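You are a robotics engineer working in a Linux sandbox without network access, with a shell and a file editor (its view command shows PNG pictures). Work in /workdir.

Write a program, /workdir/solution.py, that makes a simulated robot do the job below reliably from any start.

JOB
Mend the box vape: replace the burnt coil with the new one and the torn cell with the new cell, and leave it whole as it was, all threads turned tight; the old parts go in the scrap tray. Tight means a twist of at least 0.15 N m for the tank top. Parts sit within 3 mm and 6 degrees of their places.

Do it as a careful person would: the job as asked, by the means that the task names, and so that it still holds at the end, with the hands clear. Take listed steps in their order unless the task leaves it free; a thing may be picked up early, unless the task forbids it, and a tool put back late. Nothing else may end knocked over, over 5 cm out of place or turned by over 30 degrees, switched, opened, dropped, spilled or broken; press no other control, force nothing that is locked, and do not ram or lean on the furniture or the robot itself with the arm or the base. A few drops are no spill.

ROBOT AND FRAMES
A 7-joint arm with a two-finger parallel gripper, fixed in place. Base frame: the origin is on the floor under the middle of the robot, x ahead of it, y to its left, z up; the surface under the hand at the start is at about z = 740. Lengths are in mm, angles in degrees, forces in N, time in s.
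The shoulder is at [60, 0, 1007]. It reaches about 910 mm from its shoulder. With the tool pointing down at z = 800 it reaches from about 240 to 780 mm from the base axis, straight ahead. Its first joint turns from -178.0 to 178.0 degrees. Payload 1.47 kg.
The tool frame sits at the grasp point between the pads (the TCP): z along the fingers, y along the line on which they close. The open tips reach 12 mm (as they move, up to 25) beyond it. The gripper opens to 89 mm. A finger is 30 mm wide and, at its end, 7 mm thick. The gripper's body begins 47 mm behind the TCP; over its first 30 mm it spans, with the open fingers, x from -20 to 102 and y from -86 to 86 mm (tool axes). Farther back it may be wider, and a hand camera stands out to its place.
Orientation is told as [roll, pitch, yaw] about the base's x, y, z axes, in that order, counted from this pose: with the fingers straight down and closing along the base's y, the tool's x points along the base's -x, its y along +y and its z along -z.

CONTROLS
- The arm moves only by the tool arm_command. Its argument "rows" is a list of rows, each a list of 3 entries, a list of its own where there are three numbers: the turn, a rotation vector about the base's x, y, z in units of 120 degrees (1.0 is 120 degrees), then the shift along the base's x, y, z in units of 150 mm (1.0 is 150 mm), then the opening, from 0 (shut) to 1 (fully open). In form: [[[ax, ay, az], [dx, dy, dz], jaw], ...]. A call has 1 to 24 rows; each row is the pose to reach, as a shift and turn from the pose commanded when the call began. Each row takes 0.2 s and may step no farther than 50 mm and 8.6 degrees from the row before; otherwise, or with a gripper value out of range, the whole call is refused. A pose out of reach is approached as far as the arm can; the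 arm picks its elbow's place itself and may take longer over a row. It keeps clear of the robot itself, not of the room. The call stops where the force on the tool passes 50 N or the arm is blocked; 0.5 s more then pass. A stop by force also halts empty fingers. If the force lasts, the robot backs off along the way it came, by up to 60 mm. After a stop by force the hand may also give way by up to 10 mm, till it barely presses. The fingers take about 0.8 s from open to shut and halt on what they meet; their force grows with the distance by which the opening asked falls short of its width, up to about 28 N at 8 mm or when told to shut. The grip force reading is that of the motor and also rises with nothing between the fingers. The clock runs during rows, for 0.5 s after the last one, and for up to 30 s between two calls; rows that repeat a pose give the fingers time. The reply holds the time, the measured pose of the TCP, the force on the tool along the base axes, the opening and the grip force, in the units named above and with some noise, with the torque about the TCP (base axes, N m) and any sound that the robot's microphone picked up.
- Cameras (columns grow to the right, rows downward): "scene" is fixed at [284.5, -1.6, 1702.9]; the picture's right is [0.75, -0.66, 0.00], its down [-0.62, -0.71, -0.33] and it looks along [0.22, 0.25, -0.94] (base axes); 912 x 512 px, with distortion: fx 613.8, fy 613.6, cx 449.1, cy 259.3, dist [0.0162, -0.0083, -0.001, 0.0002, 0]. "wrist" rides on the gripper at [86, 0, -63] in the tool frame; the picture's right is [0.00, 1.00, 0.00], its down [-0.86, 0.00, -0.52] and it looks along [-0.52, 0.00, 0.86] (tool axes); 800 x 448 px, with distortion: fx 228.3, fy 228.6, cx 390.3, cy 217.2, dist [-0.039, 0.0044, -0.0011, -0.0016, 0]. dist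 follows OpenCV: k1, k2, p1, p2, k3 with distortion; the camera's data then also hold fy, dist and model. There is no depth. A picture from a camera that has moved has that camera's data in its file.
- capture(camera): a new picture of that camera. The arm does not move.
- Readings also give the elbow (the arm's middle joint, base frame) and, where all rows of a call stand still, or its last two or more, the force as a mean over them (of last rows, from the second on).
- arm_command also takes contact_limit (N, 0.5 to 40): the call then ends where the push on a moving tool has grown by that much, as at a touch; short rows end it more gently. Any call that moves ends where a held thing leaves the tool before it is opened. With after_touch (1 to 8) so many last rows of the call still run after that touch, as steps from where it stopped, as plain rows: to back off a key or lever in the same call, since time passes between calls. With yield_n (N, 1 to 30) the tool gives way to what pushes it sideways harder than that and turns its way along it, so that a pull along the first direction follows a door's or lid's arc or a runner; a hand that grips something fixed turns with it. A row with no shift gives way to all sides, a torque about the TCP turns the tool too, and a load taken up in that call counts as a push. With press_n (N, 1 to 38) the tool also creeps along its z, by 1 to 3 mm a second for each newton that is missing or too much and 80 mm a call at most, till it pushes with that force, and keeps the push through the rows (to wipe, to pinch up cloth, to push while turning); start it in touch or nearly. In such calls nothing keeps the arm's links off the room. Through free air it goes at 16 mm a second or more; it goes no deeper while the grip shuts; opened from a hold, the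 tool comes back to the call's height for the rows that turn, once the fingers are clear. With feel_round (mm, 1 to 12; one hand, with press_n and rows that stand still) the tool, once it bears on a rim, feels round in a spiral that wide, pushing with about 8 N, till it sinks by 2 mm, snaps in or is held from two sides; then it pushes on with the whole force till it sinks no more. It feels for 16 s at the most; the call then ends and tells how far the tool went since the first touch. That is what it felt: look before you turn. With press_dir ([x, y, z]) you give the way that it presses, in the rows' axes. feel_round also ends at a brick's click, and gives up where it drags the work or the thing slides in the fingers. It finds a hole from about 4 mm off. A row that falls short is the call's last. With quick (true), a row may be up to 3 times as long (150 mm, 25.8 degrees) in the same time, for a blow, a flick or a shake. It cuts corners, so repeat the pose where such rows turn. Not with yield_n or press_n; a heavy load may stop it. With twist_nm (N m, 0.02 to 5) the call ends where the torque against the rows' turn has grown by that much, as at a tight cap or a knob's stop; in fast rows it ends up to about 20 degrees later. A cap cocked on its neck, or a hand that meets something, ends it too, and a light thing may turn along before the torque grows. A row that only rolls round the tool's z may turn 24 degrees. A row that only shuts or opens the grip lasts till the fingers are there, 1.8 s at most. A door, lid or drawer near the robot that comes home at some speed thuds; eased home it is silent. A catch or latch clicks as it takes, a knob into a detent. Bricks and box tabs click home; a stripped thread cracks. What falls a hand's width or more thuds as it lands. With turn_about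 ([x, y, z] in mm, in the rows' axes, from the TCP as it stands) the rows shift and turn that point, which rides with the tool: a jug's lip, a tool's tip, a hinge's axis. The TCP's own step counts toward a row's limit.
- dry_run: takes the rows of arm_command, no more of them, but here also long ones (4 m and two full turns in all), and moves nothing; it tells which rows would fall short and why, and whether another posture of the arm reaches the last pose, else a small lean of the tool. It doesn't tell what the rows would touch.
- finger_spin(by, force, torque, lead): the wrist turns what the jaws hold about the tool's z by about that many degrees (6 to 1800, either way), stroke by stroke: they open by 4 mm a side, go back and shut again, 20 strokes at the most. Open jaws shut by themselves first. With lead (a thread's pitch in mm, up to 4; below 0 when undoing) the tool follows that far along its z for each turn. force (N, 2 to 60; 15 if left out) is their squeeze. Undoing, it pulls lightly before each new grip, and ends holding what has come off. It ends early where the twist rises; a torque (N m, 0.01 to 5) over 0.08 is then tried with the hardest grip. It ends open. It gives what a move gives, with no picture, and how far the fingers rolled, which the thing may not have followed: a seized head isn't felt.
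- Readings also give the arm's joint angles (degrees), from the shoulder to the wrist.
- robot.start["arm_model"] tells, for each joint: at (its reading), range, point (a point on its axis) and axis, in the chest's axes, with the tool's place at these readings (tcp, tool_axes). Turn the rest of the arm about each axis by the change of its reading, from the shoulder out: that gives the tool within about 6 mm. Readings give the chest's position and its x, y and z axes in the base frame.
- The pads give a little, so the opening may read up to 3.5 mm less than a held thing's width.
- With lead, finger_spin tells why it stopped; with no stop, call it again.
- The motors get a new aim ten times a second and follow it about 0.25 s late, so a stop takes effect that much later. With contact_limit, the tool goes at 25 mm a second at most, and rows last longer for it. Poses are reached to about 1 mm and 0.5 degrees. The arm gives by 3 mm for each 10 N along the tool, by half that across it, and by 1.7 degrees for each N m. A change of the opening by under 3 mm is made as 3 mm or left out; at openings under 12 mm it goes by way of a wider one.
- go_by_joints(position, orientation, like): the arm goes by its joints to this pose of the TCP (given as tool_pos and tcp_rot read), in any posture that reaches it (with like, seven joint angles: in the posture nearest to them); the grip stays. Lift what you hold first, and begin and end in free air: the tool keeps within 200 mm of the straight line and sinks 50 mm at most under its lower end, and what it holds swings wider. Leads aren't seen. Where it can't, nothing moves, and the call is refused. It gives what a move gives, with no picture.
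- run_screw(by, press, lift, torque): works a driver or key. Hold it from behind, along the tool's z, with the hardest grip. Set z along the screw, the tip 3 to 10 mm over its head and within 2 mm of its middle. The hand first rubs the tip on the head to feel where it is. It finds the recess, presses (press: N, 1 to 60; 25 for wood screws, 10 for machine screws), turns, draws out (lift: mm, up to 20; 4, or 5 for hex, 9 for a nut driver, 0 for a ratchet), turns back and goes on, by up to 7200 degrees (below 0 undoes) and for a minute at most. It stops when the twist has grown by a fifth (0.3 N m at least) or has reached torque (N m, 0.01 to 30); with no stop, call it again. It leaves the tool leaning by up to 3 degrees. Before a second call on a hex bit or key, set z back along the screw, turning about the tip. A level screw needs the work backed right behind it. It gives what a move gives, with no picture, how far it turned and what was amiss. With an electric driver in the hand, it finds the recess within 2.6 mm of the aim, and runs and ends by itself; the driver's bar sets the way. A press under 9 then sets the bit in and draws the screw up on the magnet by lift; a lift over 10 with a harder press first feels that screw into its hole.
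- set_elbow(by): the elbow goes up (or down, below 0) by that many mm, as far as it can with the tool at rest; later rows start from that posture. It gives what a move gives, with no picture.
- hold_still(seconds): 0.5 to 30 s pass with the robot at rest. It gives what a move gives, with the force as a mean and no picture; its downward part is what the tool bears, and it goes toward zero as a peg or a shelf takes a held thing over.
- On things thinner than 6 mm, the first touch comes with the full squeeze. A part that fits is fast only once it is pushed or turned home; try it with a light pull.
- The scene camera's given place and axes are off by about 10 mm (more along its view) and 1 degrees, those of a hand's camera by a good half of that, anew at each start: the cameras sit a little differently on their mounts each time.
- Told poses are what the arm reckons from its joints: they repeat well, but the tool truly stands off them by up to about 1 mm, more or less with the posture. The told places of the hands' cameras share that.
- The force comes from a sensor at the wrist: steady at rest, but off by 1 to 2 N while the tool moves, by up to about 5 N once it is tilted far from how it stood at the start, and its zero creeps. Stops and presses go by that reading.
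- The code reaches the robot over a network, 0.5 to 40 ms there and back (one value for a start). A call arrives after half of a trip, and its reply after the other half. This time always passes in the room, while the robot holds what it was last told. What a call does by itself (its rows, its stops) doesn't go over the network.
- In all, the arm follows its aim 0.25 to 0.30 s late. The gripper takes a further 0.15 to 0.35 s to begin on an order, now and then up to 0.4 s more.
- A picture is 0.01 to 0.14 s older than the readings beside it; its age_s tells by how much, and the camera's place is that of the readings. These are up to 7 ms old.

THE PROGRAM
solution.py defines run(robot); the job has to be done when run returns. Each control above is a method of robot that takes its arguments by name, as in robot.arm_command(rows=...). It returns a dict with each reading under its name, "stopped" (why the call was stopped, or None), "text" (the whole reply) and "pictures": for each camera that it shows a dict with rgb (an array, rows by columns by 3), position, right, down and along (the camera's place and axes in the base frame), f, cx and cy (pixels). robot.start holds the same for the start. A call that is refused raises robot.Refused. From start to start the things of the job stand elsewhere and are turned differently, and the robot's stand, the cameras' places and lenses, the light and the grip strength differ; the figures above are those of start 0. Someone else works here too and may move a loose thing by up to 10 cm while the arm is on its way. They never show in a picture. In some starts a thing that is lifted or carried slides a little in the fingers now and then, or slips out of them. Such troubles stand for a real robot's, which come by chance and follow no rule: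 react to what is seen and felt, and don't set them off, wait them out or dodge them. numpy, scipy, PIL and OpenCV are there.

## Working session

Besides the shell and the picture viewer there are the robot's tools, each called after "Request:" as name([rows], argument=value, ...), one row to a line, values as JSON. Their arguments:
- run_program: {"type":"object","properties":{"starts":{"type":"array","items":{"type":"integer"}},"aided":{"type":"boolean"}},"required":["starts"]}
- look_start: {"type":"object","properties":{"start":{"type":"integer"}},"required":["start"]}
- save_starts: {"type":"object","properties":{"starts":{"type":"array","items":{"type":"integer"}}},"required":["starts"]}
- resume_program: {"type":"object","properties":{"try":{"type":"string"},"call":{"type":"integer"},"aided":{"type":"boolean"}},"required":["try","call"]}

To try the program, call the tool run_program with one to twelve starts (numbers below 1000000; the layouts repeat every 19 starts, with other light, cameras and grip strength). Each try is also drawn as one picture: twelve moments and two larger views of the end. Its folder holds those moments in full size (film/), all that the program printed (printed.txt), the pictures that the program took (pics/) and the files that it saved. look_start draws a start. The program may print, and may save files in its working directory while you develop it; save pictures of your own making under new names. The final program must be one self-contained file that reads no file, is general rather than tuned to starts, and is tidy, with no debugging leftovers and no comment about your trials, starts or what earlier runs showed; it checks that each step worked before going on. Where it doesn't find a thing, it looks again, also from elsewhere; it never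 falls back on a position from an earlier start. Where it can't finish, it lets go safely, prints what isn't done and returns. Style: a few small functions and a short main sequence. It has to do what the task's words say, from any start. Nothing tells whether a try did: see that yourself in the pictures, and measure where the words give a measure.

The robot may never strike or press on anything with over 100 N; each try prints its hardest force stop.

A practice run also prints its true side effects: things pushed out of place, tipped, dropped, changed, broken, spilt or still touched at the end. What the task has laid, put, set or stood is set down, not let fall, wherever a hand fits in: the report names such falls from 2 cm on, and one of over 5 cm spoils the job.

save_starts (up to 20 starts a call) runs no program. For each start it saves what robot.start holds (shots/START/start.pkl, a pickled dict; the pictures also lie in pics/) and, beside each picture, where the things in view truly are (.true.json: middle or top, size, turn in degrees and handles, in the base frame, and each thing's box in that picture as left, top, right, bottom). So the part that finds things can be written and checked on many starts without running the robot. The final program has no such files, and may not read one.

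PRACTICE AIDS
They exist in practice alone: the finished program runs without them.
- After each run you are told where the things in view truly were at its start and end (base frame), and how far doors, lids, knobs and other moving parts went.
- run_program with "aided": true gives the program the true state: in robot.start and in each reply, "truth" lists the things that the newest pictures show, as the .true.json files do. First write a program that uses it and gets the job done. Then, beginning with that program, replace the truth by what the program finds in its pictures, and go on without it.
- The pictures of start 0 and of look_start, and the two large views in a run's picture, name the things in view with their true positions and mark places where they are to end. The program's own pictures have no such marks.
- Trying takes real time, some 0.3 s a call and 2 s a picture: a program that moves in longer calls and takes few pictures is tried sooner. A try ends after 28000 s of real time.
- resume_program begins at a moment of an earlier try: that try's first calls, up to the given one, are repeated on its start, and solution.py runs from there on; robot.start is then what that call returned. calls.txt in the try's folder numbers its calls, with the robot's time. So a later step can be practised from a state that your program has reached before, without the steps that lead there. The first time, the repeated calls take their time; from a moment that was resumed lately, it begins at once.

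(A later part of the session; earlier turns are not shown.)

View /tmp/a.png

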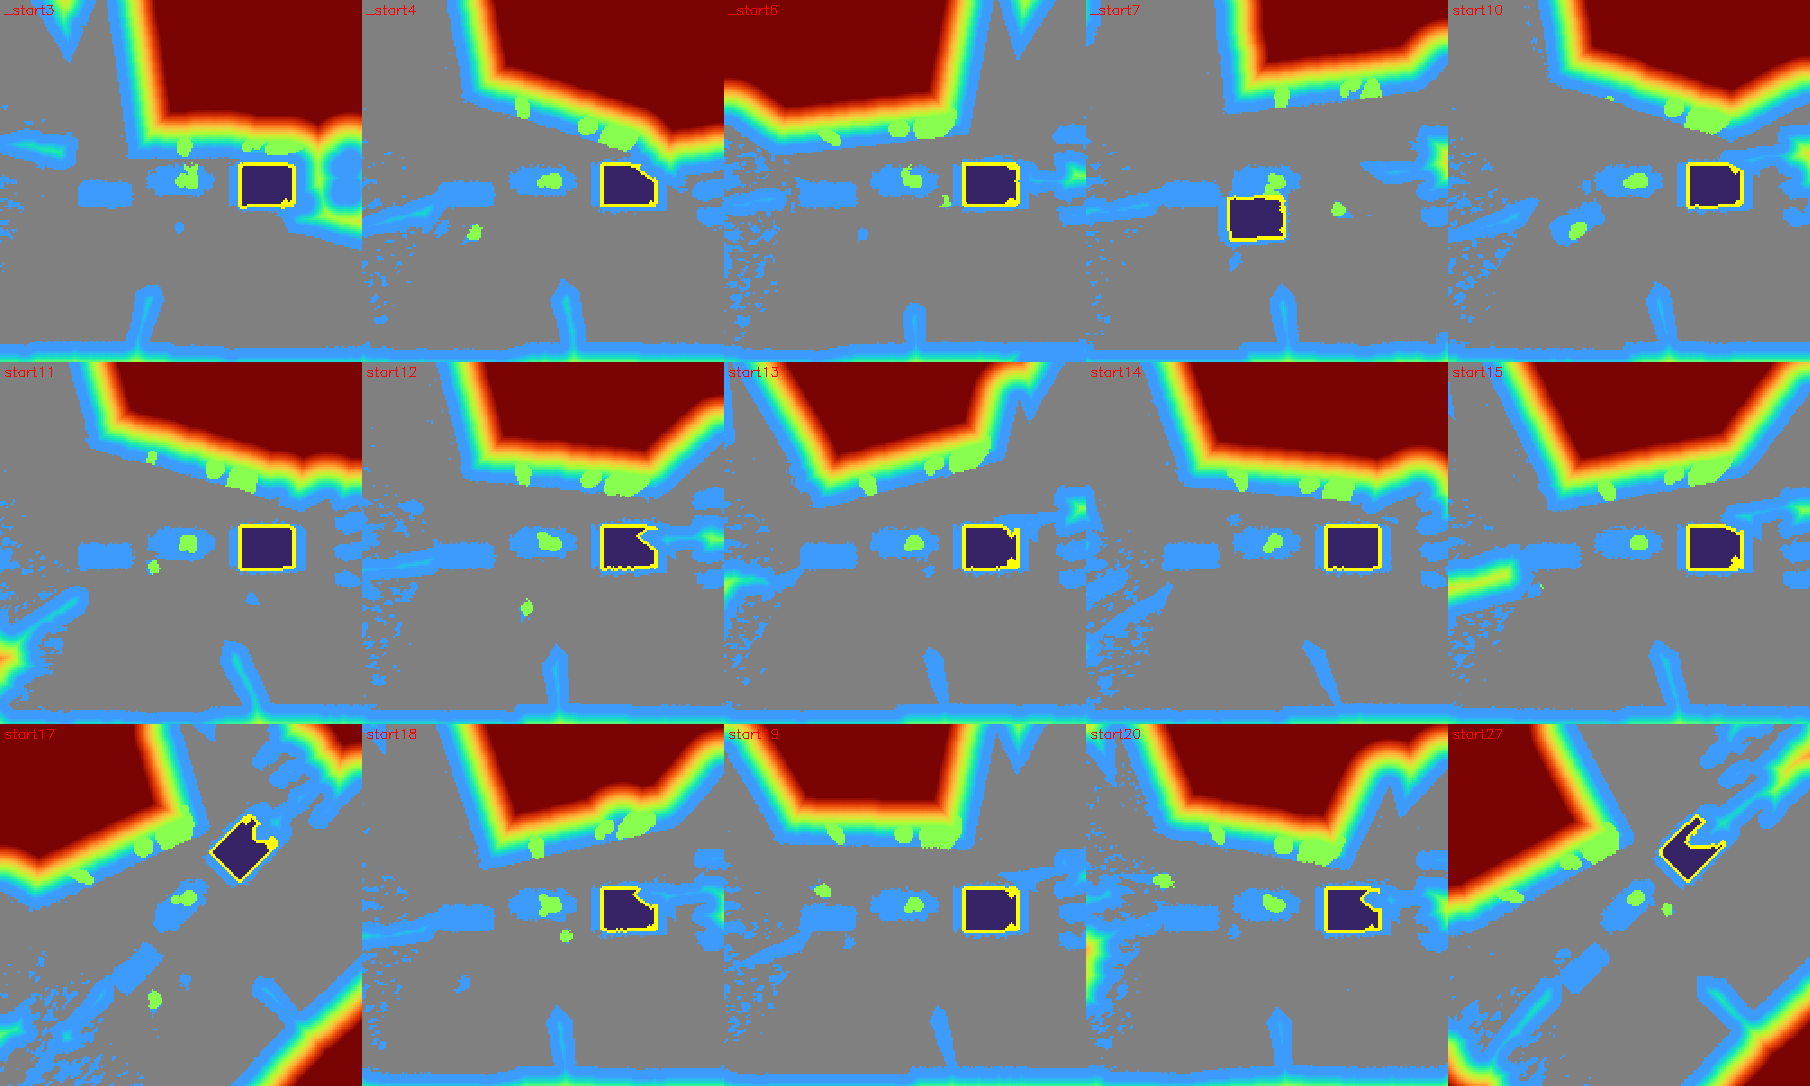

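```bash
cd /workdir; ls; ls dev runs | head -120; cat dev/p1_vision.py
```

```text
dev
pics
runs
shots
solution.py
start0
tab.py
dev:
cal.pkl
cal0.py
cal1.py
col.py
e1.py
e10.py
e11.py
e12.py
e13.py
e14.py
e15.py
e16.py
e17.py
e18.py
e19.py
e2.py
e20.py
e21.py
e3.py
e4.py
e5.py
e6.py
e7.py
e8.py
e9.py
map0.py
mont.py
p1_vision.py
pk.py
prof.py
ref.pkl
sk1.py
slides.py
spy.py
starts.py
t1.py
t2.py
vis0.py
xlib.py

runs:
002_start1
004_start0
005_start0
006_start0
007_start0
008_start0
009_start0
010_start0
011_start0
012_start0
013_start0
014_start0
015_start0
016_start0
017_start0
018_start0
019_start0
020_start0
021_start0
022_start0
023_start0
024_start1
024_start12
024_start2
024_start4
024_start5
024_start8
025_start19
025_start20
025_start27
026_start10
026_start11
026_start12
026_start13
026_start14
026_start15
026_start17
026_start18
026_start3
026_start4
026_start6
026_start7
"""Mend the box vape: a new coil and a new cell go in, the old ones go to the scrap tray.

Lengths are in mm, angles in degrees, forces in N and torques in N m, in the base frame.
"""
from collections import namedtuple

import cv2
import numpy as np
from scipy import ndimage, optimize
from scipy.spatial.transform import Rotation

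TABLE = 740.0
UP = np.array([0.0, 0.0, 1.0])


class Trouble(Exception):
    """A step did not work."""


# ---------------------------------------------------------------------------- geometry

def heading(angle):
    angle = np.radians(angle)
    return np.stack([np.cos(angle), np.sin(angle), 0 * angle], -1)


def bearing(vector):
    return np.degrees(np.arctan2(vector[1], vector[0]))


def unit(vector):
    return vector / (np.linalg.norm(vector, axis=-1, keepdims=True) + 1e-9)


def at(place, z):
    return np.array([place[0], place[1], z], float)


def apart(a, b):
    """Distance seen from above."""
    return np.hypot(a[..., 0] - b[..., 0], a[..., 1] - b[..., 1])


def about_z(angle):
    return Rotation.from_euler("z", angle, degrees=True).as_matrix()


def block(*spans, step):
    """Points that fill a box, given its span along each axis."""
    axes = [np.linspace(low, high, int(np.ceil((high - low) / step)) + 1) for low, high in spans]
    return np.stack(np.meshgrid(*axes, indexing="ij"), -1).reshape(-1, len(spans))


def climb(score, start, spread, samples=48, rounds=10):
    """The parameters near start with the best score, by a search that narrows round by round."""
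    random = np.random.default_rng(0)
    best, spread = np.array(start, float), np.diag(spread)
    for _ in range(rounds):
        steps = random.normal(size=(samples // 2, len(best)))
        steps = np.vstack([steps, -steps])
        good = steps[np.argsort(-score(best + steps @ spread.T))[:samples // 6]]
        best = best + spread @ good.mean(0)
        spread = spread @ np.linalg.cholesky(0.7 * good.T @ good / len(good) + 0.15 * np.eye(len(best)))
    return best


# ---------------------------------------------------------------------------- pictures

# Lightness, red-green and yellow-blue as logarithms relative to the table, and the spread of each.
PAINTS = {
    "table": ((-0.2, 0.0, 0.0), (0.7, 0.05, 0.045)),
    "clear": ((-0.2, -0.02, 0.0), (0.4, 0.06, 0.06)),
    "white": ((0.25, 0.04, 0.08), (0.45, 0.1, 0.1)),
    "steel": ((-0.7, 0.0, 0.0), (0.5, 0.15, 0.15)),
    "black": ((-2.1, 0.0, 0.0), (0.6, 0.17, 0.17)),
    "burnt": ((-1.9, 0.45, 0.5), (0.55, 0.3, 0.5)),
    "red": ((-1.2, 0.8, 0.35), (0.7, 0.4, 0.3)),
    "pink": ((-0.3, 0.8, 0.1), (0.5, 0.25, 0.2)),
    "green": ((-0.65, -0.9, 0.5), (0.45, 0.3, 0.25)),
    "blue": ((-0.7, -0.7, -0.95), (0.7, 0.35, 0.4)),
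    "yellow": ((-0.1, 0.3, 1.45), (0.7, 0.2, 0.45)),
    "wood": ((-0.35, 0.4, 0.65), (0.6, 0.15, 0.2)),
}


def blur(image, sigma):
    return cv2.GaussianBlur(image, (0, 0), sigma)


def likeness(tone, paint):
    """How much like a paint the tones are, from 0 to 1."""
    middle, spread = np.float32(PAINTS[paint])
    return np.exp(-0.5 * (((tone - middle) / spread) ** 2).sum(-1))


def look_up(image, pixels, outside=0):
    pixels = np.float32(pixels)
    count = pixels.size // 2
    rows = np.resize(pixels, (count // 1000 + 1, 1000, 2))
    values = cv2.remap(image, rows, None, cv2.INTER_LINEAR, borderValue=(outside,) * 3)
    return values.reshape(-1, *image.shape[2:])[:count].reshape(pixels.shape[:-1] + image.shape[2:])


class View:
    """A picture, with its edges, its tones and where it shows bare table."""

    def __init__(self, picture, mount=np.zeros(6)):
        self.lens = np.array([[picture["f"], 0, picture["cx"]], [0, picture["fy"], picture["cy"]], [0, 0, 1]])
        self.told_place = np.array(picture["position"], float)
        self.told_axes = np.array([picture["right"], picture["down"], picture["along"]], float)
        self.remount(mount)
        rgb = np.float32(cv2.undistort(picture["rgb"], self.lens, np.array(picture["dist"])))

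        down, right = np.gradient(blur(rgb, 0.7), axis=(0, 1))
        across, along, both = (right ** 2).sum(2), (down ** 2).sum(2), (right * down).sum(2)
        strongest = cv2.dilate(across + along, np.ones((3, 3))) + 4 * np.median(across + along) + 1
        self.edges = np.dstack([along - across, -2 * both]) / np.float32(strongest)[..., None]
        self.soft_edges = 2 * blur(self.edges, 2)

        tone = np.log(rgb + 8) @ np.float32([[1 / 3, 1, 0.5], [1 / 3, -1, 0.5], [1 / 3, 0, -1]])
        light, smooth = tone[..., 0], blur(tone, 1.5)
        calm = blur(np.abs(blur(light, 0.8) - blur(light, 2.5)), 1.5) < 0.012
        greys = smooth[calm & (light > 3.8) & (np.abs(smooth[..., 1:]).max(2) < 0.35)]
        table = np.median(greys[greys[:, 2] <= np.percentile(greys[:, 2], 55)], 0)
        self.tone = tone - table
        self.bare = np.float32(calm & (likeness(smooth - table, "table") > 0.4))

    def remount(self, mount):
        """Correct the camera's told pose by a shift and a turn in its own axes."""
        self.place = self.told_place + mount[:3] @ self.told_axes
        self.axes = Rotation.from_rotvec(mount[3:], degrees=True).as_matrix().T @ self.told_axes

    def pixels(self, points):
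        rays = np.float32(points - self.place) @ np.float32(self.lens @ self.axes).T
        return rays[..., :2] / np.maximum(rays[..., 2:], 1)

    def shows(self, points, paint):
        return likeness(look_up(self.tone, self.pixels(points), outside=9), paint)

    def shows_table(self, points):
        return look_up(self.bare, self.pixels(points)) > 0.5

    def follows(self, points, tangents, soft=False):
        """How well the picture's edges run along the tangents, from -1 to 1."""
        pixels = self.pixels(points)
        u, v = np.moveaxis(self.pixels(points + tangents) - pixels, -1, 0)
        edges = look_up(self.soft_edges if soft else self.edges, pixels)
        return (edges[..., 0] * (u * u - v * v) + edges[..., 1] * 2 * u * v) / (u * u + v * v + 1e-6)


# ---------------------------------------------------------------------------- the parts

def circle(radius, z, count):
    """Points on a level circle, each with its tangent."""
    angles = np.arange(count) * 360 / count
    return np.stack([radius * heading(angles) + z * UP, heading(angles + 90)], 1)


class Part:
    """A turned part. Heights count from its foot.

    profile and marks are (height, radius) of its corners and of its other rings; paints are
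    (height, radius, paint). bite is where the fingertips hold it. In the vape it stands at
    station along the stand, with its foot at seat, and is free once lifted by depth.
    """

    def __init__(self, name, profile, marks, paints, bite, station, seat, depth):
        self.name, self.bite, self.station, self.seat, self.depth = name, bite, station, seat, depth
        self.heights, self.radii = np.array(profile, float).T
        self.height, self.radius = self.heights[-1], self.radii.max()
        middle = self.height / 2
        edges = [circle(r, h - middle, int(6 + 1.5 * r)) for h, r in profile + marks]
        for h in np.arange(1, self.height, 2.5):
            edges += [[[(0, side * self.radius_at(h), h - middle), UP]] for side in (-1, 1)]
        self.edges = np.concatenate(edges)
        self.spots = [(circle(r, h - middle, 8)[:, 0], paint) for h, r, paint in paints]
        self.edges_seen = self.seen(self.edges[:, 0])
        self.spots_seen = [self.seen(0.97 * points + 0.03 * points * UP, margin=True) for points, _ in self.spots]

    def radius_at(self, height):
        return np.interp(height, self.heights, self.radii, left=0, right=0)

    def seen(self, points, margin=False):
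        """Which points the part itself leaves in sight, from each elevation in steps of 10."""
        sights = heading(np.arange(-90, 91, 10))[:, [0, 2, 1]]
        rays = points[:, None] + sights[:, None, None] * np.arange(2, 70.0)[:, None]
        inside = np.hypot(rays[..., 0], rays[..., 1]) < self.radius_at(rays[..., 2] + self.height / 2) - 0.4
        return ~inside.any(-1)

    def match(self, views, poses, soft=False):
        """How well the views show the part at each pose (x, y, z of its middle, heading, slope)."""
        middles, axes = poses[:, None, :3], axis_of(poses)
        pick = slice(None, None, 3 if soft else 1)
        scores = []
        for view in views:
            sights = unit(view.place - poses[:, :3])
            sides = unit(np.cross(axes, sights))
            frames = np.stack([np.cross(sides, axes), sides, axes], 1)
            row = np.round(np.degrees(np.arcsin((sights * axes).sum(1))) / 10).astype(int) + 9
            edges, seen = self.edges[pick], self.edges_seen[row][:, pick]
            outline = (view.follows(middles + edges[:, 0] @ frames, edges[:, 1] @ frames, soft) * seen).sum(1)
            colour = sum((view.shows(middles + points @ frames, paint) * shown[row]).sum(1)
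                         for (points, paint), shown in zip(self.spots, self.spots_seen))
            colour = colour / sum(shown[row].sum(1) for shown in self.spots_seen)
            scores.append(np.sqrt(np.maximum(outline / seen.sum(1), 0) * colour))
        return np.sort(scores, 0)[len(views) // 3:].mean(0)


def axis_of(pose):
    """The direction from a part's foot to its top."""
    slope = np.radians(pose[..., 4:])
    return heading(pose[..., 3]) * np.cos(slope) + UP * np.sin(slope)


COIL_SHAPE = [(0, 6.3), (22, 6.5), (24, 4)], [(5, 6.5), (11.5, 6.5), (19, 6.5)]
CELL_SHAPE = [(0, 9), (65, 9)], [(65, 6.8), (65, 3.7)]
TOP = Part("tank top", [(0, 9.3), (12, 9.3), (13, 6), (26.5, 6), (27, 15), (37, 15), (39.5, 13), (40, 8), (53.5, 6.4)],
           [(53.5, 2.8)], [(6, 9.3, "steel"), (32, 15, "steel"), (44, 7.5, "black"), (50, 7, "black")],
           bite=28, station=-18, seat=835.5, depth=25)
GLASS = Part("tank glass", [(0, 15), (30, 15)], [(0, 12), (30, 12)], [(8, 15, "clear"), (22, 15, "clear")],
             bite=9, station=-18, seat=830, depth=19)
CAP = Part("cell cap", [(0, 14), (18.5, 14), (21, 12.2)], [], [(4, 14, "black"), (15, 14, "black"), (21, 9, "black")],
           bite=4, station=18, seat=821, depth=15)
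OLD_COIL = Part("burnt coil", *COIL_SHAPE, [(3, 6.5, "red"), (8, 6.5, "burnt"), (20, 6.5, "burnt")],
                bite=10.5, station=-18, seat=825, depth=8)
NEW_COIL = Part("new coil", *COIL_SHAPE, [(3, 6.5, "red"), (8, 6.5, "steel"), (15, 6.5, "white"), (24, 2, "white")],
                bite=10.5, station=-18, seat=825, depth=8)
OLD_CELL = Part("torn cell", *CELL_SHAPE, [(h, 9, "pink") for h in (5, 20, 35)] + [(65, 5.3, "white")],
                bite=51.5, station=18, seat=771, depth=49)
NEW_CELL = Part("new cell", *CELL_SHAPE, [(h, 9, "green") for h in (5, 32, 60)] + [(65, 5.3, "white")],
                bite=51.5, station=18, seat=771, depth=49)


def refine(views, part, pose, spread):
    """The pose near the given one that fits the views best, and its score."""
    for soft, scale in ((True, 1), (False, 0.3)):
        pose = climb(lambda poses: part.match(views, poses, soft), pose, np.multiply(spread, scale))
    return pose, part.match(views, pose[None])[0]


def search(views, part, places):
    """The best pose of the part, standing, upside down or lying, at any of the places."""
    rests = [(0, 90), (0, -90)] + [(angle, 0) for angle in range(0, 360, 30)]
    poses = np.array([np.column_stack([places[:, :2], np.tile(
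        [TABLE + 1 + (part.height / 2 if slope else part.radius), angle, slope], (len(places), 1))])
        for angle, slope in rests])
    scores = np.array([part.match(views, row, soft=True) for row in poses])
    found = []
    for _ in range(6):
        rest, index = np.unravel_index(scores.argmax(), scores.shape)
        pose = poses[rest, index]
        found.append(refine(views, part, pose, [2.5, 2.5, 2, 0, 0] if rest < 2 else [3, 3, 2, 12, 4]))
        alike = axis_of(poses[:, 0]) @ axis_of(pose) > 0.8
        scores[alike[:, None] & (apart(places, pose) < 20)] = -1
    return max(found, key=lambda result: result[1])


# ---------------------------------------------------------------------------- the vape in its stand

STAND_BOXES = [(46.1, 27.1, TABLE, 768.8), (67.9, 12, TABLE, 743.2), (35.7, 14.9, 768.8, 818.7)]
VAPE_ROUNDS = [(18, 13.9, 820, 838.4), (18, 12.2, 838, 841.3), (-18, 15.1, 820, 869.9), (-18, 7.9, 868, 872.5),
               (-18, 6.3, 872, 886.6), (-18, 2.8, 885, 886.6)]


def vape_edges(eye):
    """The edges of the stand and the whole vape that can be seen from a point, in the stand's axes."""
    edges = [circle(r, top, int(6 + 1.7 * r)) + [[x, 0, 0], [0, 0, 0]] for x, r, _, top in VAPE_ROUNDS]
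    for length, width, z in [(a, b, top) for a, b, _, top in STAND_BOXES] + [(*STAND_BOXES[0][:2], TABLE)]:
        for side in (-1, 1):
            edges += [[[(x, side * width, z), (1, 0, 0)] for x in np.arange(3 - length, length - 2, 3.5)],
                      [[(side * length, y, z), (0, 1, 0)] for y in np.arange(3 - width, width - 2, 3.5)]]
    edges = np.concatenate(edges)
    x, y, z = (edges[:, :1] + unit(eye - edges[:, :1]) * np.arange(1.5, 150, 1.5)[:, None]).T
    solids = [((abs(x) < a - 0.3) & (abs(y) < b - 0.3), low, top) for a, b, low, top in STAND_BOXES]
    solids += [(np.hypot(x - middle, y) < r - 0.3, low, top) for middle, r, low, top in VAPE_ROUNDS]
    return edges[~np.any([inside & (z > low) & (z < top - 0.3) for inside, low, top in solids], axis=(0, 1))]


def sight_stand(view, around, reach):
    """Roughly where one view shows the blue stand on bare table, or None."""
    size = int(reach / 2) + 1
    grid = block((-reach, reach), (-reach, reach), (765, 765), step=4).reshape(size, size, 3) + at(around, 0)
    blue, bare = view.shows(grid, "blue") > 0.3, view.shows_table(grid)
    amount = np.minimum(cv2.blur(np.float32(blue), (25, 25)), 0.2)
    score = amount * cv2.blur(np.float32(bare), (45, 45)) * (abs(apart(grid, 0 * UP) - 560) < 280)
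    if score.max() < 0.02:
        return None
    return grid[blue & (apart(grid, grid.reshape(-1, 3)[score.argmax()]) < 90)].mean(0)


def fit_vape(views, around):
    """The vape's x, y and heading (tank to cell), the camera's mount, and the score of that fit."""
    grid = block((-100, 100), (-100, 100), (0, 0), step=2) + at(around, 0)
    blue = grid[sum(view.shows(grid + 755 * UP, "blue") > 0.1 for view in views) >= 2]
    if len(blue) < 50:
        return None, None, 0
    middle = blue.mean(0)
    along = np.linalg.svd(blue - middle, full_matrices=False)[2][0]
    red = sum(view.shows(grid + 810 * UP, "red") for view in views) * (apart(grid, middle) < 45)
    angle = bearing(-along * np.sign(red @ (grid - middle) @ along))
    wires = [vape_edges((view.place - middle) @ about_z(angle)) for view in views]
    start, spread = np.r_[middle[:2], angle, np.zeros(6)], np.array([4, 4, 3, 5, 5, 5, 0.5, 0.5, 0.5])

    def score(steps, soft):
        fit, total = start + steps * spread, 0
        for view, edges in zip(views, wires):
            view.remount(fit[3:])
            edges = edges @ about_z(fit[2]).T
            total += view.follows(edges[:, 0] + at(fit, 0), edges[:, 1], soft).mean()
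        return total / len(views) - 5e-4 * (steps[3:] ** 2).sum()

    steps = climb(lambda tries: np.array([score(each, True) for each in tries]), np.zeros(9), np.ones(9), 240, 15)
    for soft in (True, False):
        steps = optimize.fmin_bfgs(lambda each: -score(each, soft), steps, maxiter=60, disp=False, fprime=lambda each: np.array(
            [score(each - step, soft) - score(each + step, soft) for step in 0.03 * np.eye(9)]) / 0.06)
    fit = start + steps * spread
    return fit[:3], fit[3:], score(steps, False)


# ---------------------------------------------------------------------------- the map

CELL = 4  # edge of a square of the map


def within(mask):
    """How far each square lies inside the mask."""
    return ndimage.distance_transform_edt(mask) * CELL


def largest(mask):
    labels, _ = ndimage.label(mask)
    return (labels == np.bincount(labels[mask], minlength=1).argmax()) & mask


class Map:
    """What some views show of the table round a place: where it is bare, the tray, and how high things stand."""

    def __init__(self, views, middle):
        self.views = views
        self.grid = block((-400, 400), (-400, 400), (TABLE, TABLE), step=CELL).reshape(201, 201, 3) + at(middle, 0)
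        self.bare = largest(np.any([view.shows_table(self.grid) for view in views], 0))
        rim = np.any([view.shows_table(self.grid + 20 * UP) for view in views], 0)
        self.tray_floor = largest((self.share(["yellow"], 4) > 0) & (self.share(["yellow"], 20) > 0) & ~self.bare & ~rim)
        self.tray = ndimage.binary_fill_holes(self.tray_floor)
        self.low = self.tray | (self.share(["wood", "blue"], 5) >= 0.5)
        tall = within(self.share(["green", "pink", "black"], 46) <= 0.5) < 9
        # What is wide and of no known colour may be a leaning leaflet.
        self.heights = np.where(tall, 70, 30).clip(1.4 * within(~self.bare & ~self.low), 270) * ~self.bare
        self.heights[(within(self.tray_floor) > 8) & ~tall] = 4

    def share(self, paints, height):
        """The share of the views that show one of the paints at a height over each square."""
        return np.mean([np.any([view.shows(self.grid + height * UP, paint) > 0.15 for paint in paints], 0)
                        for view in self.views], 0)

    def read(self, layer, points):
        index = np.clip(np.round((points[..., :2] - self.grid[0, 0, :2]) / CELL).astype(int), 0, 200)
        return layer[index[..., 0], index[..., 1]]

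    def places(self, near, radius):
        """Where something that is no table, and no wider than a part, could be."""
        wanted = ~self.bare & (within(~self.bare & ~self.low) < 35) & (apart(self.grid, near) < radius)
        return self.grid[wanted & (within(self.tray_floor) < 12)]
```

```bash
cd /workdir; cat dev/sk1.py; cat dev/spy.py
```

```text
from collections import namedtuple
import cv2
import numpy as np
from scipy.spatial.transform import Rotation as Rot

TABLE = 740.0
UP = np.array([0.0, 0.0, 1.0])
Part = namedtuple("Part", "name height dia hold seat rim")
TOP = Part("tank top", 54, 30, 53, 835.5, 0)
GLASS = Part("tank glass", 30, 30, 34, 830, 3)
CAP = Part("cell cap", 21, 28, 29, 821, 14)
OLD_COIL = Part("burnt coil", 24, 13, 35.5, 825, 8)
NEW_COIL = OLD_COIL._replace(name="new coil")
OLD_CELL = Part("torn cell", 65, 18, 76.5, 771, 49)
NEW_CELL = OLD_CELL._replace(name="new cell")
class Trouble(Exception): pass
def heading(a): return np.array([np.cos(np.radians(a)), np.sin(np.radians(a))])
def bearing(v): return np.degrees(np.arctan2(v[1], v[0]))
def wrap(a): return (a + 180) % 360 - 180
def pose(yaw, tilt=0.0):
    """tilt > 0 raises the camera"""
    return Rot.from_euler("yz", [tilt, yaw], degrees=True).as_matrix() @ np.diag([-1.0, 1, -1])

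class Arm:
    def __init__(self, robot):
        self.robot, self.state = robot, robot.start
        self.opening = 88.8
    def do(self, name, **args):
        self.state = getattr(self.robot, name)(**args)
        return self.state["stopped"]
    pos = property(lambda self: np.array(self.state["tool_pos"], float))
    rot = property(lambda self: Rot.from_euler("xyz", self.state["tcp_rot"], degrees=True).as_matrix() @ np.diag([-1.0, 1, -1]))
    yaw = property(lambda self: bearing(self.rot[:, 1]) - 90)
    force = property(lambda self: np.array(self.state["ft_force"], float))
    moment = property(lambda self: np.array(self.state["moment"], float))
    width = property(lambda self: self.state["grip_width"])
    wrist = property(lambda self: self.state["joint angles"][6])
    def heard(self, s): return any(l.startswith("heard") and s in l for l in self.state["text"].split("\n"))
    def shift(self, by=(0, 0, 0), turn=(0, 0, 0), mm=40, deg=8, rest=0, **args):
        by, turn = np.array(by, float), np.array(turn, float)
        n = max(1, int(np.ceil(max(np.linalg.norm(by) / mm, np.linalg.norm(turn) / deg))))
        for first in range(0, n, 22):
            steps = list(range(1, min(22, n - first) + 1))
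            steps += steps[-1:] * (rest if first + 22 >= n else 0)
            if self.do("arm_command", rows=[[list(turn * i / n / 120), list(by * i / n / 150), self.opening / 88.8] for i in steps], **args):
                break
        return self.state["stopped"]
    def move(self, pos, rot=None, **args):
        rot = pose(self.yaw) if rot is None else rot
        return self.shift(np.array(pos) - self.pos, Rot.from_matrix(rot @ self.rot.T).as_rotvec(degrees=True), **args)
    def settle(self, pos, rot=None):
        for _ in range(3):
            self.move(pos, rot, rest=1)
            if np.abs(self.pos - pos).max() < 0.35: break
    def grip(self, mm):
        self.opening = mm
        self.shift(rest=1)
    def travel(self, xy, z, yaw):
        if self.pos[2] < z - 1: self.move([*self.pos[:2], z], self.rot)
        wrist = self.wrist + wrap(bearing(xy) - bearing(self.pos))
        turn = wrist - wrap(wrist - (yaw - self.yaw))
        if abs(turn) > 25:
            self.shift(turn=UP * np.clip(turn, self.wrist - 170, self.wrist + 170), deg=23)
        self.move([*xy, self.pos[2] if self.pos[2] < z else z], pose(yaw))
    def touch(self, z, mm=1.5, limit=2.5):
        return self.shift([0, 0, z - self.pos[2]], mm=mm, contact_limit=limit)

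def hand_boxes(opening):
    w = opening / 2
    return np.array([[-15, 15, w + 7, 13, 25], [-15, 15, w + 15, -15, 13], [-20, 20, w + 45, -47, -15],
                     [-20, 102, 65, -77, -47], [-45, 105, 65, -300, -77]], float)
def clearance(points, pos, rot, opening):
    p = (points - pos) @ rot
    b = hand_boxes(opening)[:, None, :]
    d = np.stack([np.maximum(b[..., 0] - p[:, 0], p[:, 0] - b[..., 1]), np.abs(p[:, 1]) - b[..., 2], np.maximum(b[..., 3] - p[:, 2], p[:, 2] - b[..., 4])], -1)
    return (np.linalg.norm(np.maximum(d, 0), axis=-1) + np.minimum(d.max(-1), 0)).min()

class Eye:
    def __init__(s, arm): s.arm = arm; s.spy = arm.robot
    def look(s, tag, cam='wrist'): s.spy.tag = tag; return s.spy.capture(camera=cam)
    def obstacles(s, but=None):
        P = []
        for n, t in s.spy.T.items():
            if n == but or n in ('scrap',) or 'centre' not in t: continue
            if but == 'tank top' and n == 'drip tip': continue
            c = np.array(t['centre']); sz = np.array(t['size']); a = heading(t['yaw']); b = heading(t['yaw'] + 90)
            if t.get('tilt', 0) > 45: sz = np.array([max(sz), max(sz), min(sz)])
            boxes = [(sz, c[2] + sz[2] / 2)]
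            if n == 'box vape': boxes += [(np.array([92, 50]), 773), (np.array([140, 24]), 750)]
            if n == 'spares holder':
                boxes = [(sz, 745)]
                for k, r, top in ((22, 14, 767), (-28, 11, 753)):
                    P += [[*(c[:2] + k * a + r * heading(q)), top] for q in range(0, 360, 20)]
            for sz, top in boxes:
                for i in np.linspace(-.5, .5, int(sz[0] / 5) + 2):
                    for j in np.linspace(-.5, .5, int(sz[1] / 5) + 2):
                        z = 740 + 265 * (j + .5) if 'leaflet' in n else top
                        P.append([*(c[:2] + i * sz[0] * a + j * sz[1] * b), z])
        P = np.array(P)
        return np.concatenate([P, P * [1, 1, .5] + [0, 0, 370]])
    def where(s, name):
        t = s.spy.T[name]; return np.array(t['centre'][:2], float), t

def best_yaw(eye, part, xy, z):
    P = eye.obstacles(part.name); P = P[np.linalg.norm(P[:, :2] - xy, axis=1) < 200]
    az = bearing(xy)
    opts = [(min(clearance(P, [*xy, z], pose(az + d), part.dia + 14), 15) if len(P) else 15) - abs(wrap(az + d - eye.arm.yaw)) / 100 for d in range(30, 331, 10)]
    k = int(np.argmax(opts)); print('yaw', wrap(az + 30 + 10 * k).round(), 'clear', round(opts[k], 1))
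    return az + 30 + 10 * k
def carry_z(part): return max(930, 895 + part.hold)
def held(arm, part): return abs(arm.width - part.dia) < 2.5

def pick(arm, eye, part):
    print('pick', part.name)
    arm.opening = part.dia + 14
    for attempt in range(4):
        xy, t = eye.where(part.name)
        if t['tilt'] > 30: raise Trouble('lying ' + part.name)
        foot = t['foot_top_z'][0]
        yaw = best_yaw(eye, part, xy, foot + part.hold)
        arm.travel(xy, 930, yaw); eye.look('far_' + part.name.replace(' ', '_'))
        if np.linalg.norm(eye.where(part.name)[0] - xy) > 3: continue
        arm.settle([*xy, foot + part.height + 35], pose(yaw)); eye.look('hover_' + part.name.replace(' ', '_'))
        if np.linalg.norm(eye.where(part.name)[0] - xy) > 3: continue
        arm.settle([*xy, foot + part.hold], pose(yaw)); eye.look('around_' + part.name.replace(' ', '_'))
        arm.grip(0)
        if held(arm, part): eye.look('gripped_' + part.name.replace(' ', '_')); return
        arm.grip(part.dia + 14)
    raise Trouble('no grip')
def put(arm, eye, part, xy, floor, yaw=None):
    print('put', part.name, xy)
    yaw = best_yaw(eye, part, xy, floor + part.hold) if yaw is None else yaw
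    arm.travel(xy, carry_z(part), yaw); eye.look('carry_' + part.name.replace(' ', '_'))
    arm.move([*xy, floor + part.hold + 10], pose(yaw))
    if not held(arm, part): raise Trouble('lost ' + part.name)
    arm.touch(floor + part.hold - 6); print('  touch', arm.pos[2] - floor - part.hold)
    arm.grip(part.dia + 14)
    arm.move([*xy, floor + part.height + 35], pose(yaw)); eye.look('left_' + part.name.replace(' ', '_'))
def free_spot(eye, centre):
    P = eye.obstacles()[:, :2]
    G = np.array([[x, y] for x in range(-250, 251, 10) for y in range(-250, 251, 10)]) + centre
    from scipy.spatial import cKDTree
    d = cKDTree(P).query(G)[0]; r = np.linalg.norm(G, axis=1)
    return G[np.argmin(np.linalg.norm(G - centre, axis=1) + 1000 * (d < 55) + 1000 * (r < 400) + 0.3 * r)]
def take(arm, eye, part, xy, yaw, z=None):
    print('take', part.name)
    arm.opening = part.dia + 14
    arm.travel(xy, 930, yaw); arm.settle([*xy, max(part.seat + part.height + 35,0)], pose(yaw)); eye.look('on_' + part.name.replace(' ', '_'))
    arm.settle([*xy, z or part.seat + part.hold], pose(yaw)); arm.grip(0)
    if not held(arm, part): raise Trouble('no grip')
    eye.look('gripped_' + part.name.replace(' ', '_'))
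def seat(arm, eye, part, xy, yaw):
    print('seat', part.name)
    arm.travel(xy, carry_z(part), yaw); eye.look('carry_' + part.name.replace(' ', '_'))
    home = part.seat + part.hold
    entry = {TOP.name: 862, GLASS.name: 851}.get(part.name, part.seat + part.rim + 6) + part.hold
    for k, (r, a) in enumerate([(0, 0)] + [(1.5, 60 * i) for i in range(6)] + [(3, 30 * i) for i in range(12)]):
        arm.settle([*(xy + r * heading(a)), entry], pose(yaw))
        if not held(arm, part): raise Trouble('lost ' + part.name)
        if k == 0: eye.look('entry_' + part.name.replace(' ', '_'))
        arm.touch(home - 6, mm=2.5); print('  probe', r, a, round(arm.pos[2] - home, 1))
        if arm.pos[2] < home + 1.5 or (part.rim != 3 and arm.pos[2] < home + 6): return
        arm.shift([0, 0, 3])
    raise Trouble('not seated')
def regrip(arm, xy, wrist):
    z = arm.pos[2]
    arm.grip(42); arm.shift(turn=UP * (arm.wrist - wrist), deg=23); arm.settle([*xy, z]); arm.grip(0)
def unscrew(arm, eye, xy):
    take(arm, eye, TOP, xy, bearing(xy) + 30, 886)
    turned = 0
    while turned < 1800:
        stroke = min(arm.wrist + 155, max(1110 - turned, 90))
        if stroke < 60: regrip(arm, xy, 150); continue
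        arm.shift(UP * stroke * 0.75 / 360, UP * stroke, deg=23); turned += stroke
        if turned >= 1100:
            z = arm.pos[2]; arm.shift(UP * 4, mm=2, rest=1); print('  lift', arm.force)
            if arm.force[2] > -1.5: return
            arm.move([*xy, z])
    raise Trouble('top stays')
def screw(arm, eye, xy):
    seat(arm, eye, TOP, xy, bearing(xy) - 30)
    turned = 0
    arm.shift(-UP * 1.5)
    while turned < 1600:
        room = 155 - arm.wrist
        if room < 60: regrip(arm, xy, -150); arm.shift(-UP); continue
        if turned < 1020:
            stroke = min(room, 1020.5 - turned); arm.shift(-UP * stroke * 0.75 / 360, -UP * stroke, deg=23, twist_nm=0.2)
        else:
            stroke = min(room - 30, 100); arm.shift(-UP * stroke * 0.75 / 360, -UP * stroke, deg=4, twist_nm=0.12)
        turned += stroke
        if arm.state['stopped']: break
    for k in range(15):
        arm.shift(turn=-UP * 2)
        if arm.moment[2] > 0.28: break
    print('  tight', turned, k, arm.moment[2]); arm.grip(44)
def pop(arm, eye, xy, yaw):
    take(arm, eye, CAP, xy, yaw, 849)
    side = np.array([*heading(yaw - 90), 0]); axis = np.cross(UP, side)
    f0, m0 = arm.force, arm.moment
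    arm.shift(UP * 1.5)
    for k in range(30):
        f = (f0 - arm.force) @ side; m = (m0 - arm.moment) @ axis + 0.015 * f
        if f > 7 and m > 0.1: break
        arm.shift(side * np.clip((8 - f) * 0.15, -1, 1), axis * np.clip((0.3 - m) * 1.5, -0.7, 0.7), turn_about=[0, 0, -90])
    for k in range(15):
        f = arm.force; arm.shift(-arm.rot[:, 2])
        if arm.heard('pop'): break
    else: raise Trouble('no pop')
    print('  pop', k, f)
    arm.move([*xy, 859], pose(yaw), mm=2, deg=1); arm.move([*xy, 880], pose(yaw), mm=6)
def press(arm, eye, xy, yaw):
    arm.grip(42); arm.move([*xy, 878], pose(yaw)); eye.look('cap_loose'); arm.grip(0); arm.settle([*xy, 871], pose(yaw)); arm.touch(862)
    for k in range(25):
        arm.shift(-UP * 1.5)
        if arm.heard('snap') or arm.force[2] > 36: break
    print('  press', arm.force, arm.pos)
    arm.shift(UP * 1.5 * (k + 5), mm=3); arm.move([*xy, 930], pose(yaw))

def job(arm, eye):
    eye.look('scene', 'scene')
    top = eye.where('tank top')[0]; vyaw = arm.robot.T['tank top']['yaw']; u = heading(vyaw); centre = top + 18 * u; cap = top + 36 * u
    az = bearing(centre)
    arm.do('go_by_joints', position=[*(centre * 0.9), 1050], orientation=[0, 0, wrap(az + 50)], like=[az, 10, 0, 100, 0, 70, 130])
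    eye.look('high')
    for d in (50, 137, 223, 310):
        arm.travel(centre, 930, az + d); arm.shift(rest=1); eye.look('survey')
    yaw = vyaw + 180
    unscrew(arm, eye, top); put(arm, eye, TOP, free_spot(eye, centre), TABLE)
    take(arm, eye, GLASS, top, yaw); arm.shift(UP * 25, mm=8); put(arm, eye, GLASS, free_spot(eye, centre), TABLE)
    tray = lambda k: eye.where('scrap tray')[0] + k * 22 * heading(arm.robot.T['scrap tray']['yaw'])
    take(arm, eye, OLD_COIL, top, yaw); arm.shift(UP * 12, mm=4); put(arm, eye, OLD_COIL, tray(1), TABLE + 4)
    pick(arm, eye, NEW_COIL); seat(arm, eye, NEW_COIL, top, yaw); arm.grip(27); arm.shift(UP * 25); eye.look('seated_coil')
    pick(arm, eye, GLASS); seat(arm, eye, GLASS, top, yaw); arm.grip(44); arm.shift(UP * 35); eye.look('seated_glass')
    pick(arm, eye, TOP); screw(arm, eye, top)
    pop(arm, eye, cap, yaw); put(arm, eye, CAP, free_spot(eye, centre), TABLE)
    take(arm, eye, OLD_CELL, cap, yaw); arm.shift(UP * 55, mm=10); put(arm, eye, OLD_CELL, tray(-1), TABLE + 4)
    pick(arm, eye, NEW_CELL); seat(arm, eye, NEW_CELL, cap, yaw); arm.grip(32); arm.shift(UP * 25); eye.look('seated_cell')
    cell = eye.where('new cell')[0]
    pick(arm, eye, CAP); seat(arm, eye, CAP, cell, yaw); press(arm, eye, cap, yaw)
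    arm.grip(88.8); eye.look('end')
def run(robot):
    arm = Arm(robot); eye = Eye(arm)
    try: job(arm, eye)
    except Trouble as e:
        print('TROUBLE', e); arm.shift(rest=5); eye.look('trouble'); eye.look('trouble_scene', 'scene')


# ---------------------------------------------------------------- development wrapper
import pickle as _pickle
_DIA={'tank top':30,'tank glass':30,'cell cap':27.5,'burnt coil':13,'torn cell':18,'new coil':13,'new cell':18}
_WATCH=tuple(_DIA)+('spares holder','scrap tray','box vape')
class Spy:
    def __init__(s,robot):
        s._r=robot; s.start=robot.start; s.Refused=robot.Refused; s.n=0; s.calls=0; s.T={}; s.ref={}; s.last=robot.start; s.tag='x'; s.inhand=None; s.trace=[]
        s.note(robot.start,'start')
    def say(s,*a): print(f'   #{s.calls} t={s.last.get("time")}',*a)
    def note(s,r,name):
        if 'tool_pos' in r: s.last=r
        tr={t['name']:t for t in r.get('truth') or []}
        l=s.last
        if 'tool_pos' not in l: return
        p=np.array(l['tool_pos']); R=Rot.from_euler('xyz',l['tcp_rot'],degrees=True).as_matrix()@np.diag([-1.,1,-1])
        for line in (r.get('text') or '').split('\n'):
            if line.startswith('heard'): s.say(line)
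        if r.get('stopped') and 'as much as was asked' not in r['stopped'] and 'amount asked' not in r['stopped']: s.say('STOP',r['stopped'][:110],l['tool_pos'],l['ft_force'])
        s.T.update(tr)
        s.trace.append((s.calls,name,l.get('time'),l['tool_pos'],l['tcp_rot'],l['grip_width'],l['ft_force'],l['moment'],{n:(t.get('centre'),t.get('tilt'),t.get('yaw')) for n,t in tr.items() if n in _WATCH}))
        loc={n:R.T@(np.array(t['centre'],float)-p) for n,t in s.T.items() if n in _DIA}
        gripping=l['grip_force']>10 and l['grip_width']>3
        if s.inhand and not gripping:
            n=s.inhand[0]; s.inhand=None; s.ref[n]=s.T[n]
            if l['grip_width']<3: s.say('LOST',n,s.T[n]['centre'],'tilt',s.T[n].get('tilt'),'tcp',p)
        if gripping and not s.inhand:
            c=[n for n in loc if abs(_DIA[n]-l['grip_width'])<2 and abs(loc[n][1])<5 and np.hypot(loc[n][0],loc[n][2]-25)<40]
            if c:
                n=min(c,key=lambda n:np.hypot(loc[n][0],loc[n][2]-22)); s.inhand=[n,loc[n]]
                if np.abs(loc[n][:2]).max()>1.6: s.say('held off',n,loc[n].round(1))
        if s.inhand and s.inhand[0] in tr:
            n=s.inhand[0]
            if np.abs(loc[n]-s.inhand[1]).max()>2.1:
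                s.say('SLID',n,s.inhand[1].round(1),'->',loc[n].round(1),'tilt',s.T[n].get('tilt'),'w',l['grip_width'],'tcp',p); s.inhand[1]=loc[n]
        for n,t in tr.items():
            if n not in _WATCH: continue
            old=s.ref.setdefault(n,t)
            if s.inhand and s.inhand[0]==n: continue
            if np.abs(np.array(t['centre'])-old['centre']).max()>4:
                s.say('MOVED',n,old['centre'],'->',t['centre'],'tilt',t.get('tilt'),'yaw',old.get('yaw'),t.get('yaw'),'w',l['grip_width'],'tcp',p); s.ref[n]=t
    def __getattr__(s,name):
        f=getattr(s._r,name)
        def g(**k):
            r=f(**k); s.calls+=1
            s.note(r,name)
            if name=='capture':
                pic=dict(r['pictures'][k['camera']]); pic['png']=cv2.imencode('.png',pic.pop('rgb'))[1]
                _pickle.dump(dict(pic=pic,pos=s.last['tool_pos'],rot=s.last['tcp_rot'],w=s.last['grip_width'],truth=dict(s.T),seen=[t['name'] for t in r.get('truth') or []],call=s.calls),open(f'v{s.n:03d}_{s.tag}.pkl','wb')); s.n+=1
            return r
        return g
_run=run
def run(robot):
    if 'tool_pos' not in robot.start: robot.start=robot.hold_still(seconds=0.5)
    spy=Spy(robot)
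    try: _run(spy)
    finally: _pickle.dump(spy.trace,open('trace.pkl','wb'))
```

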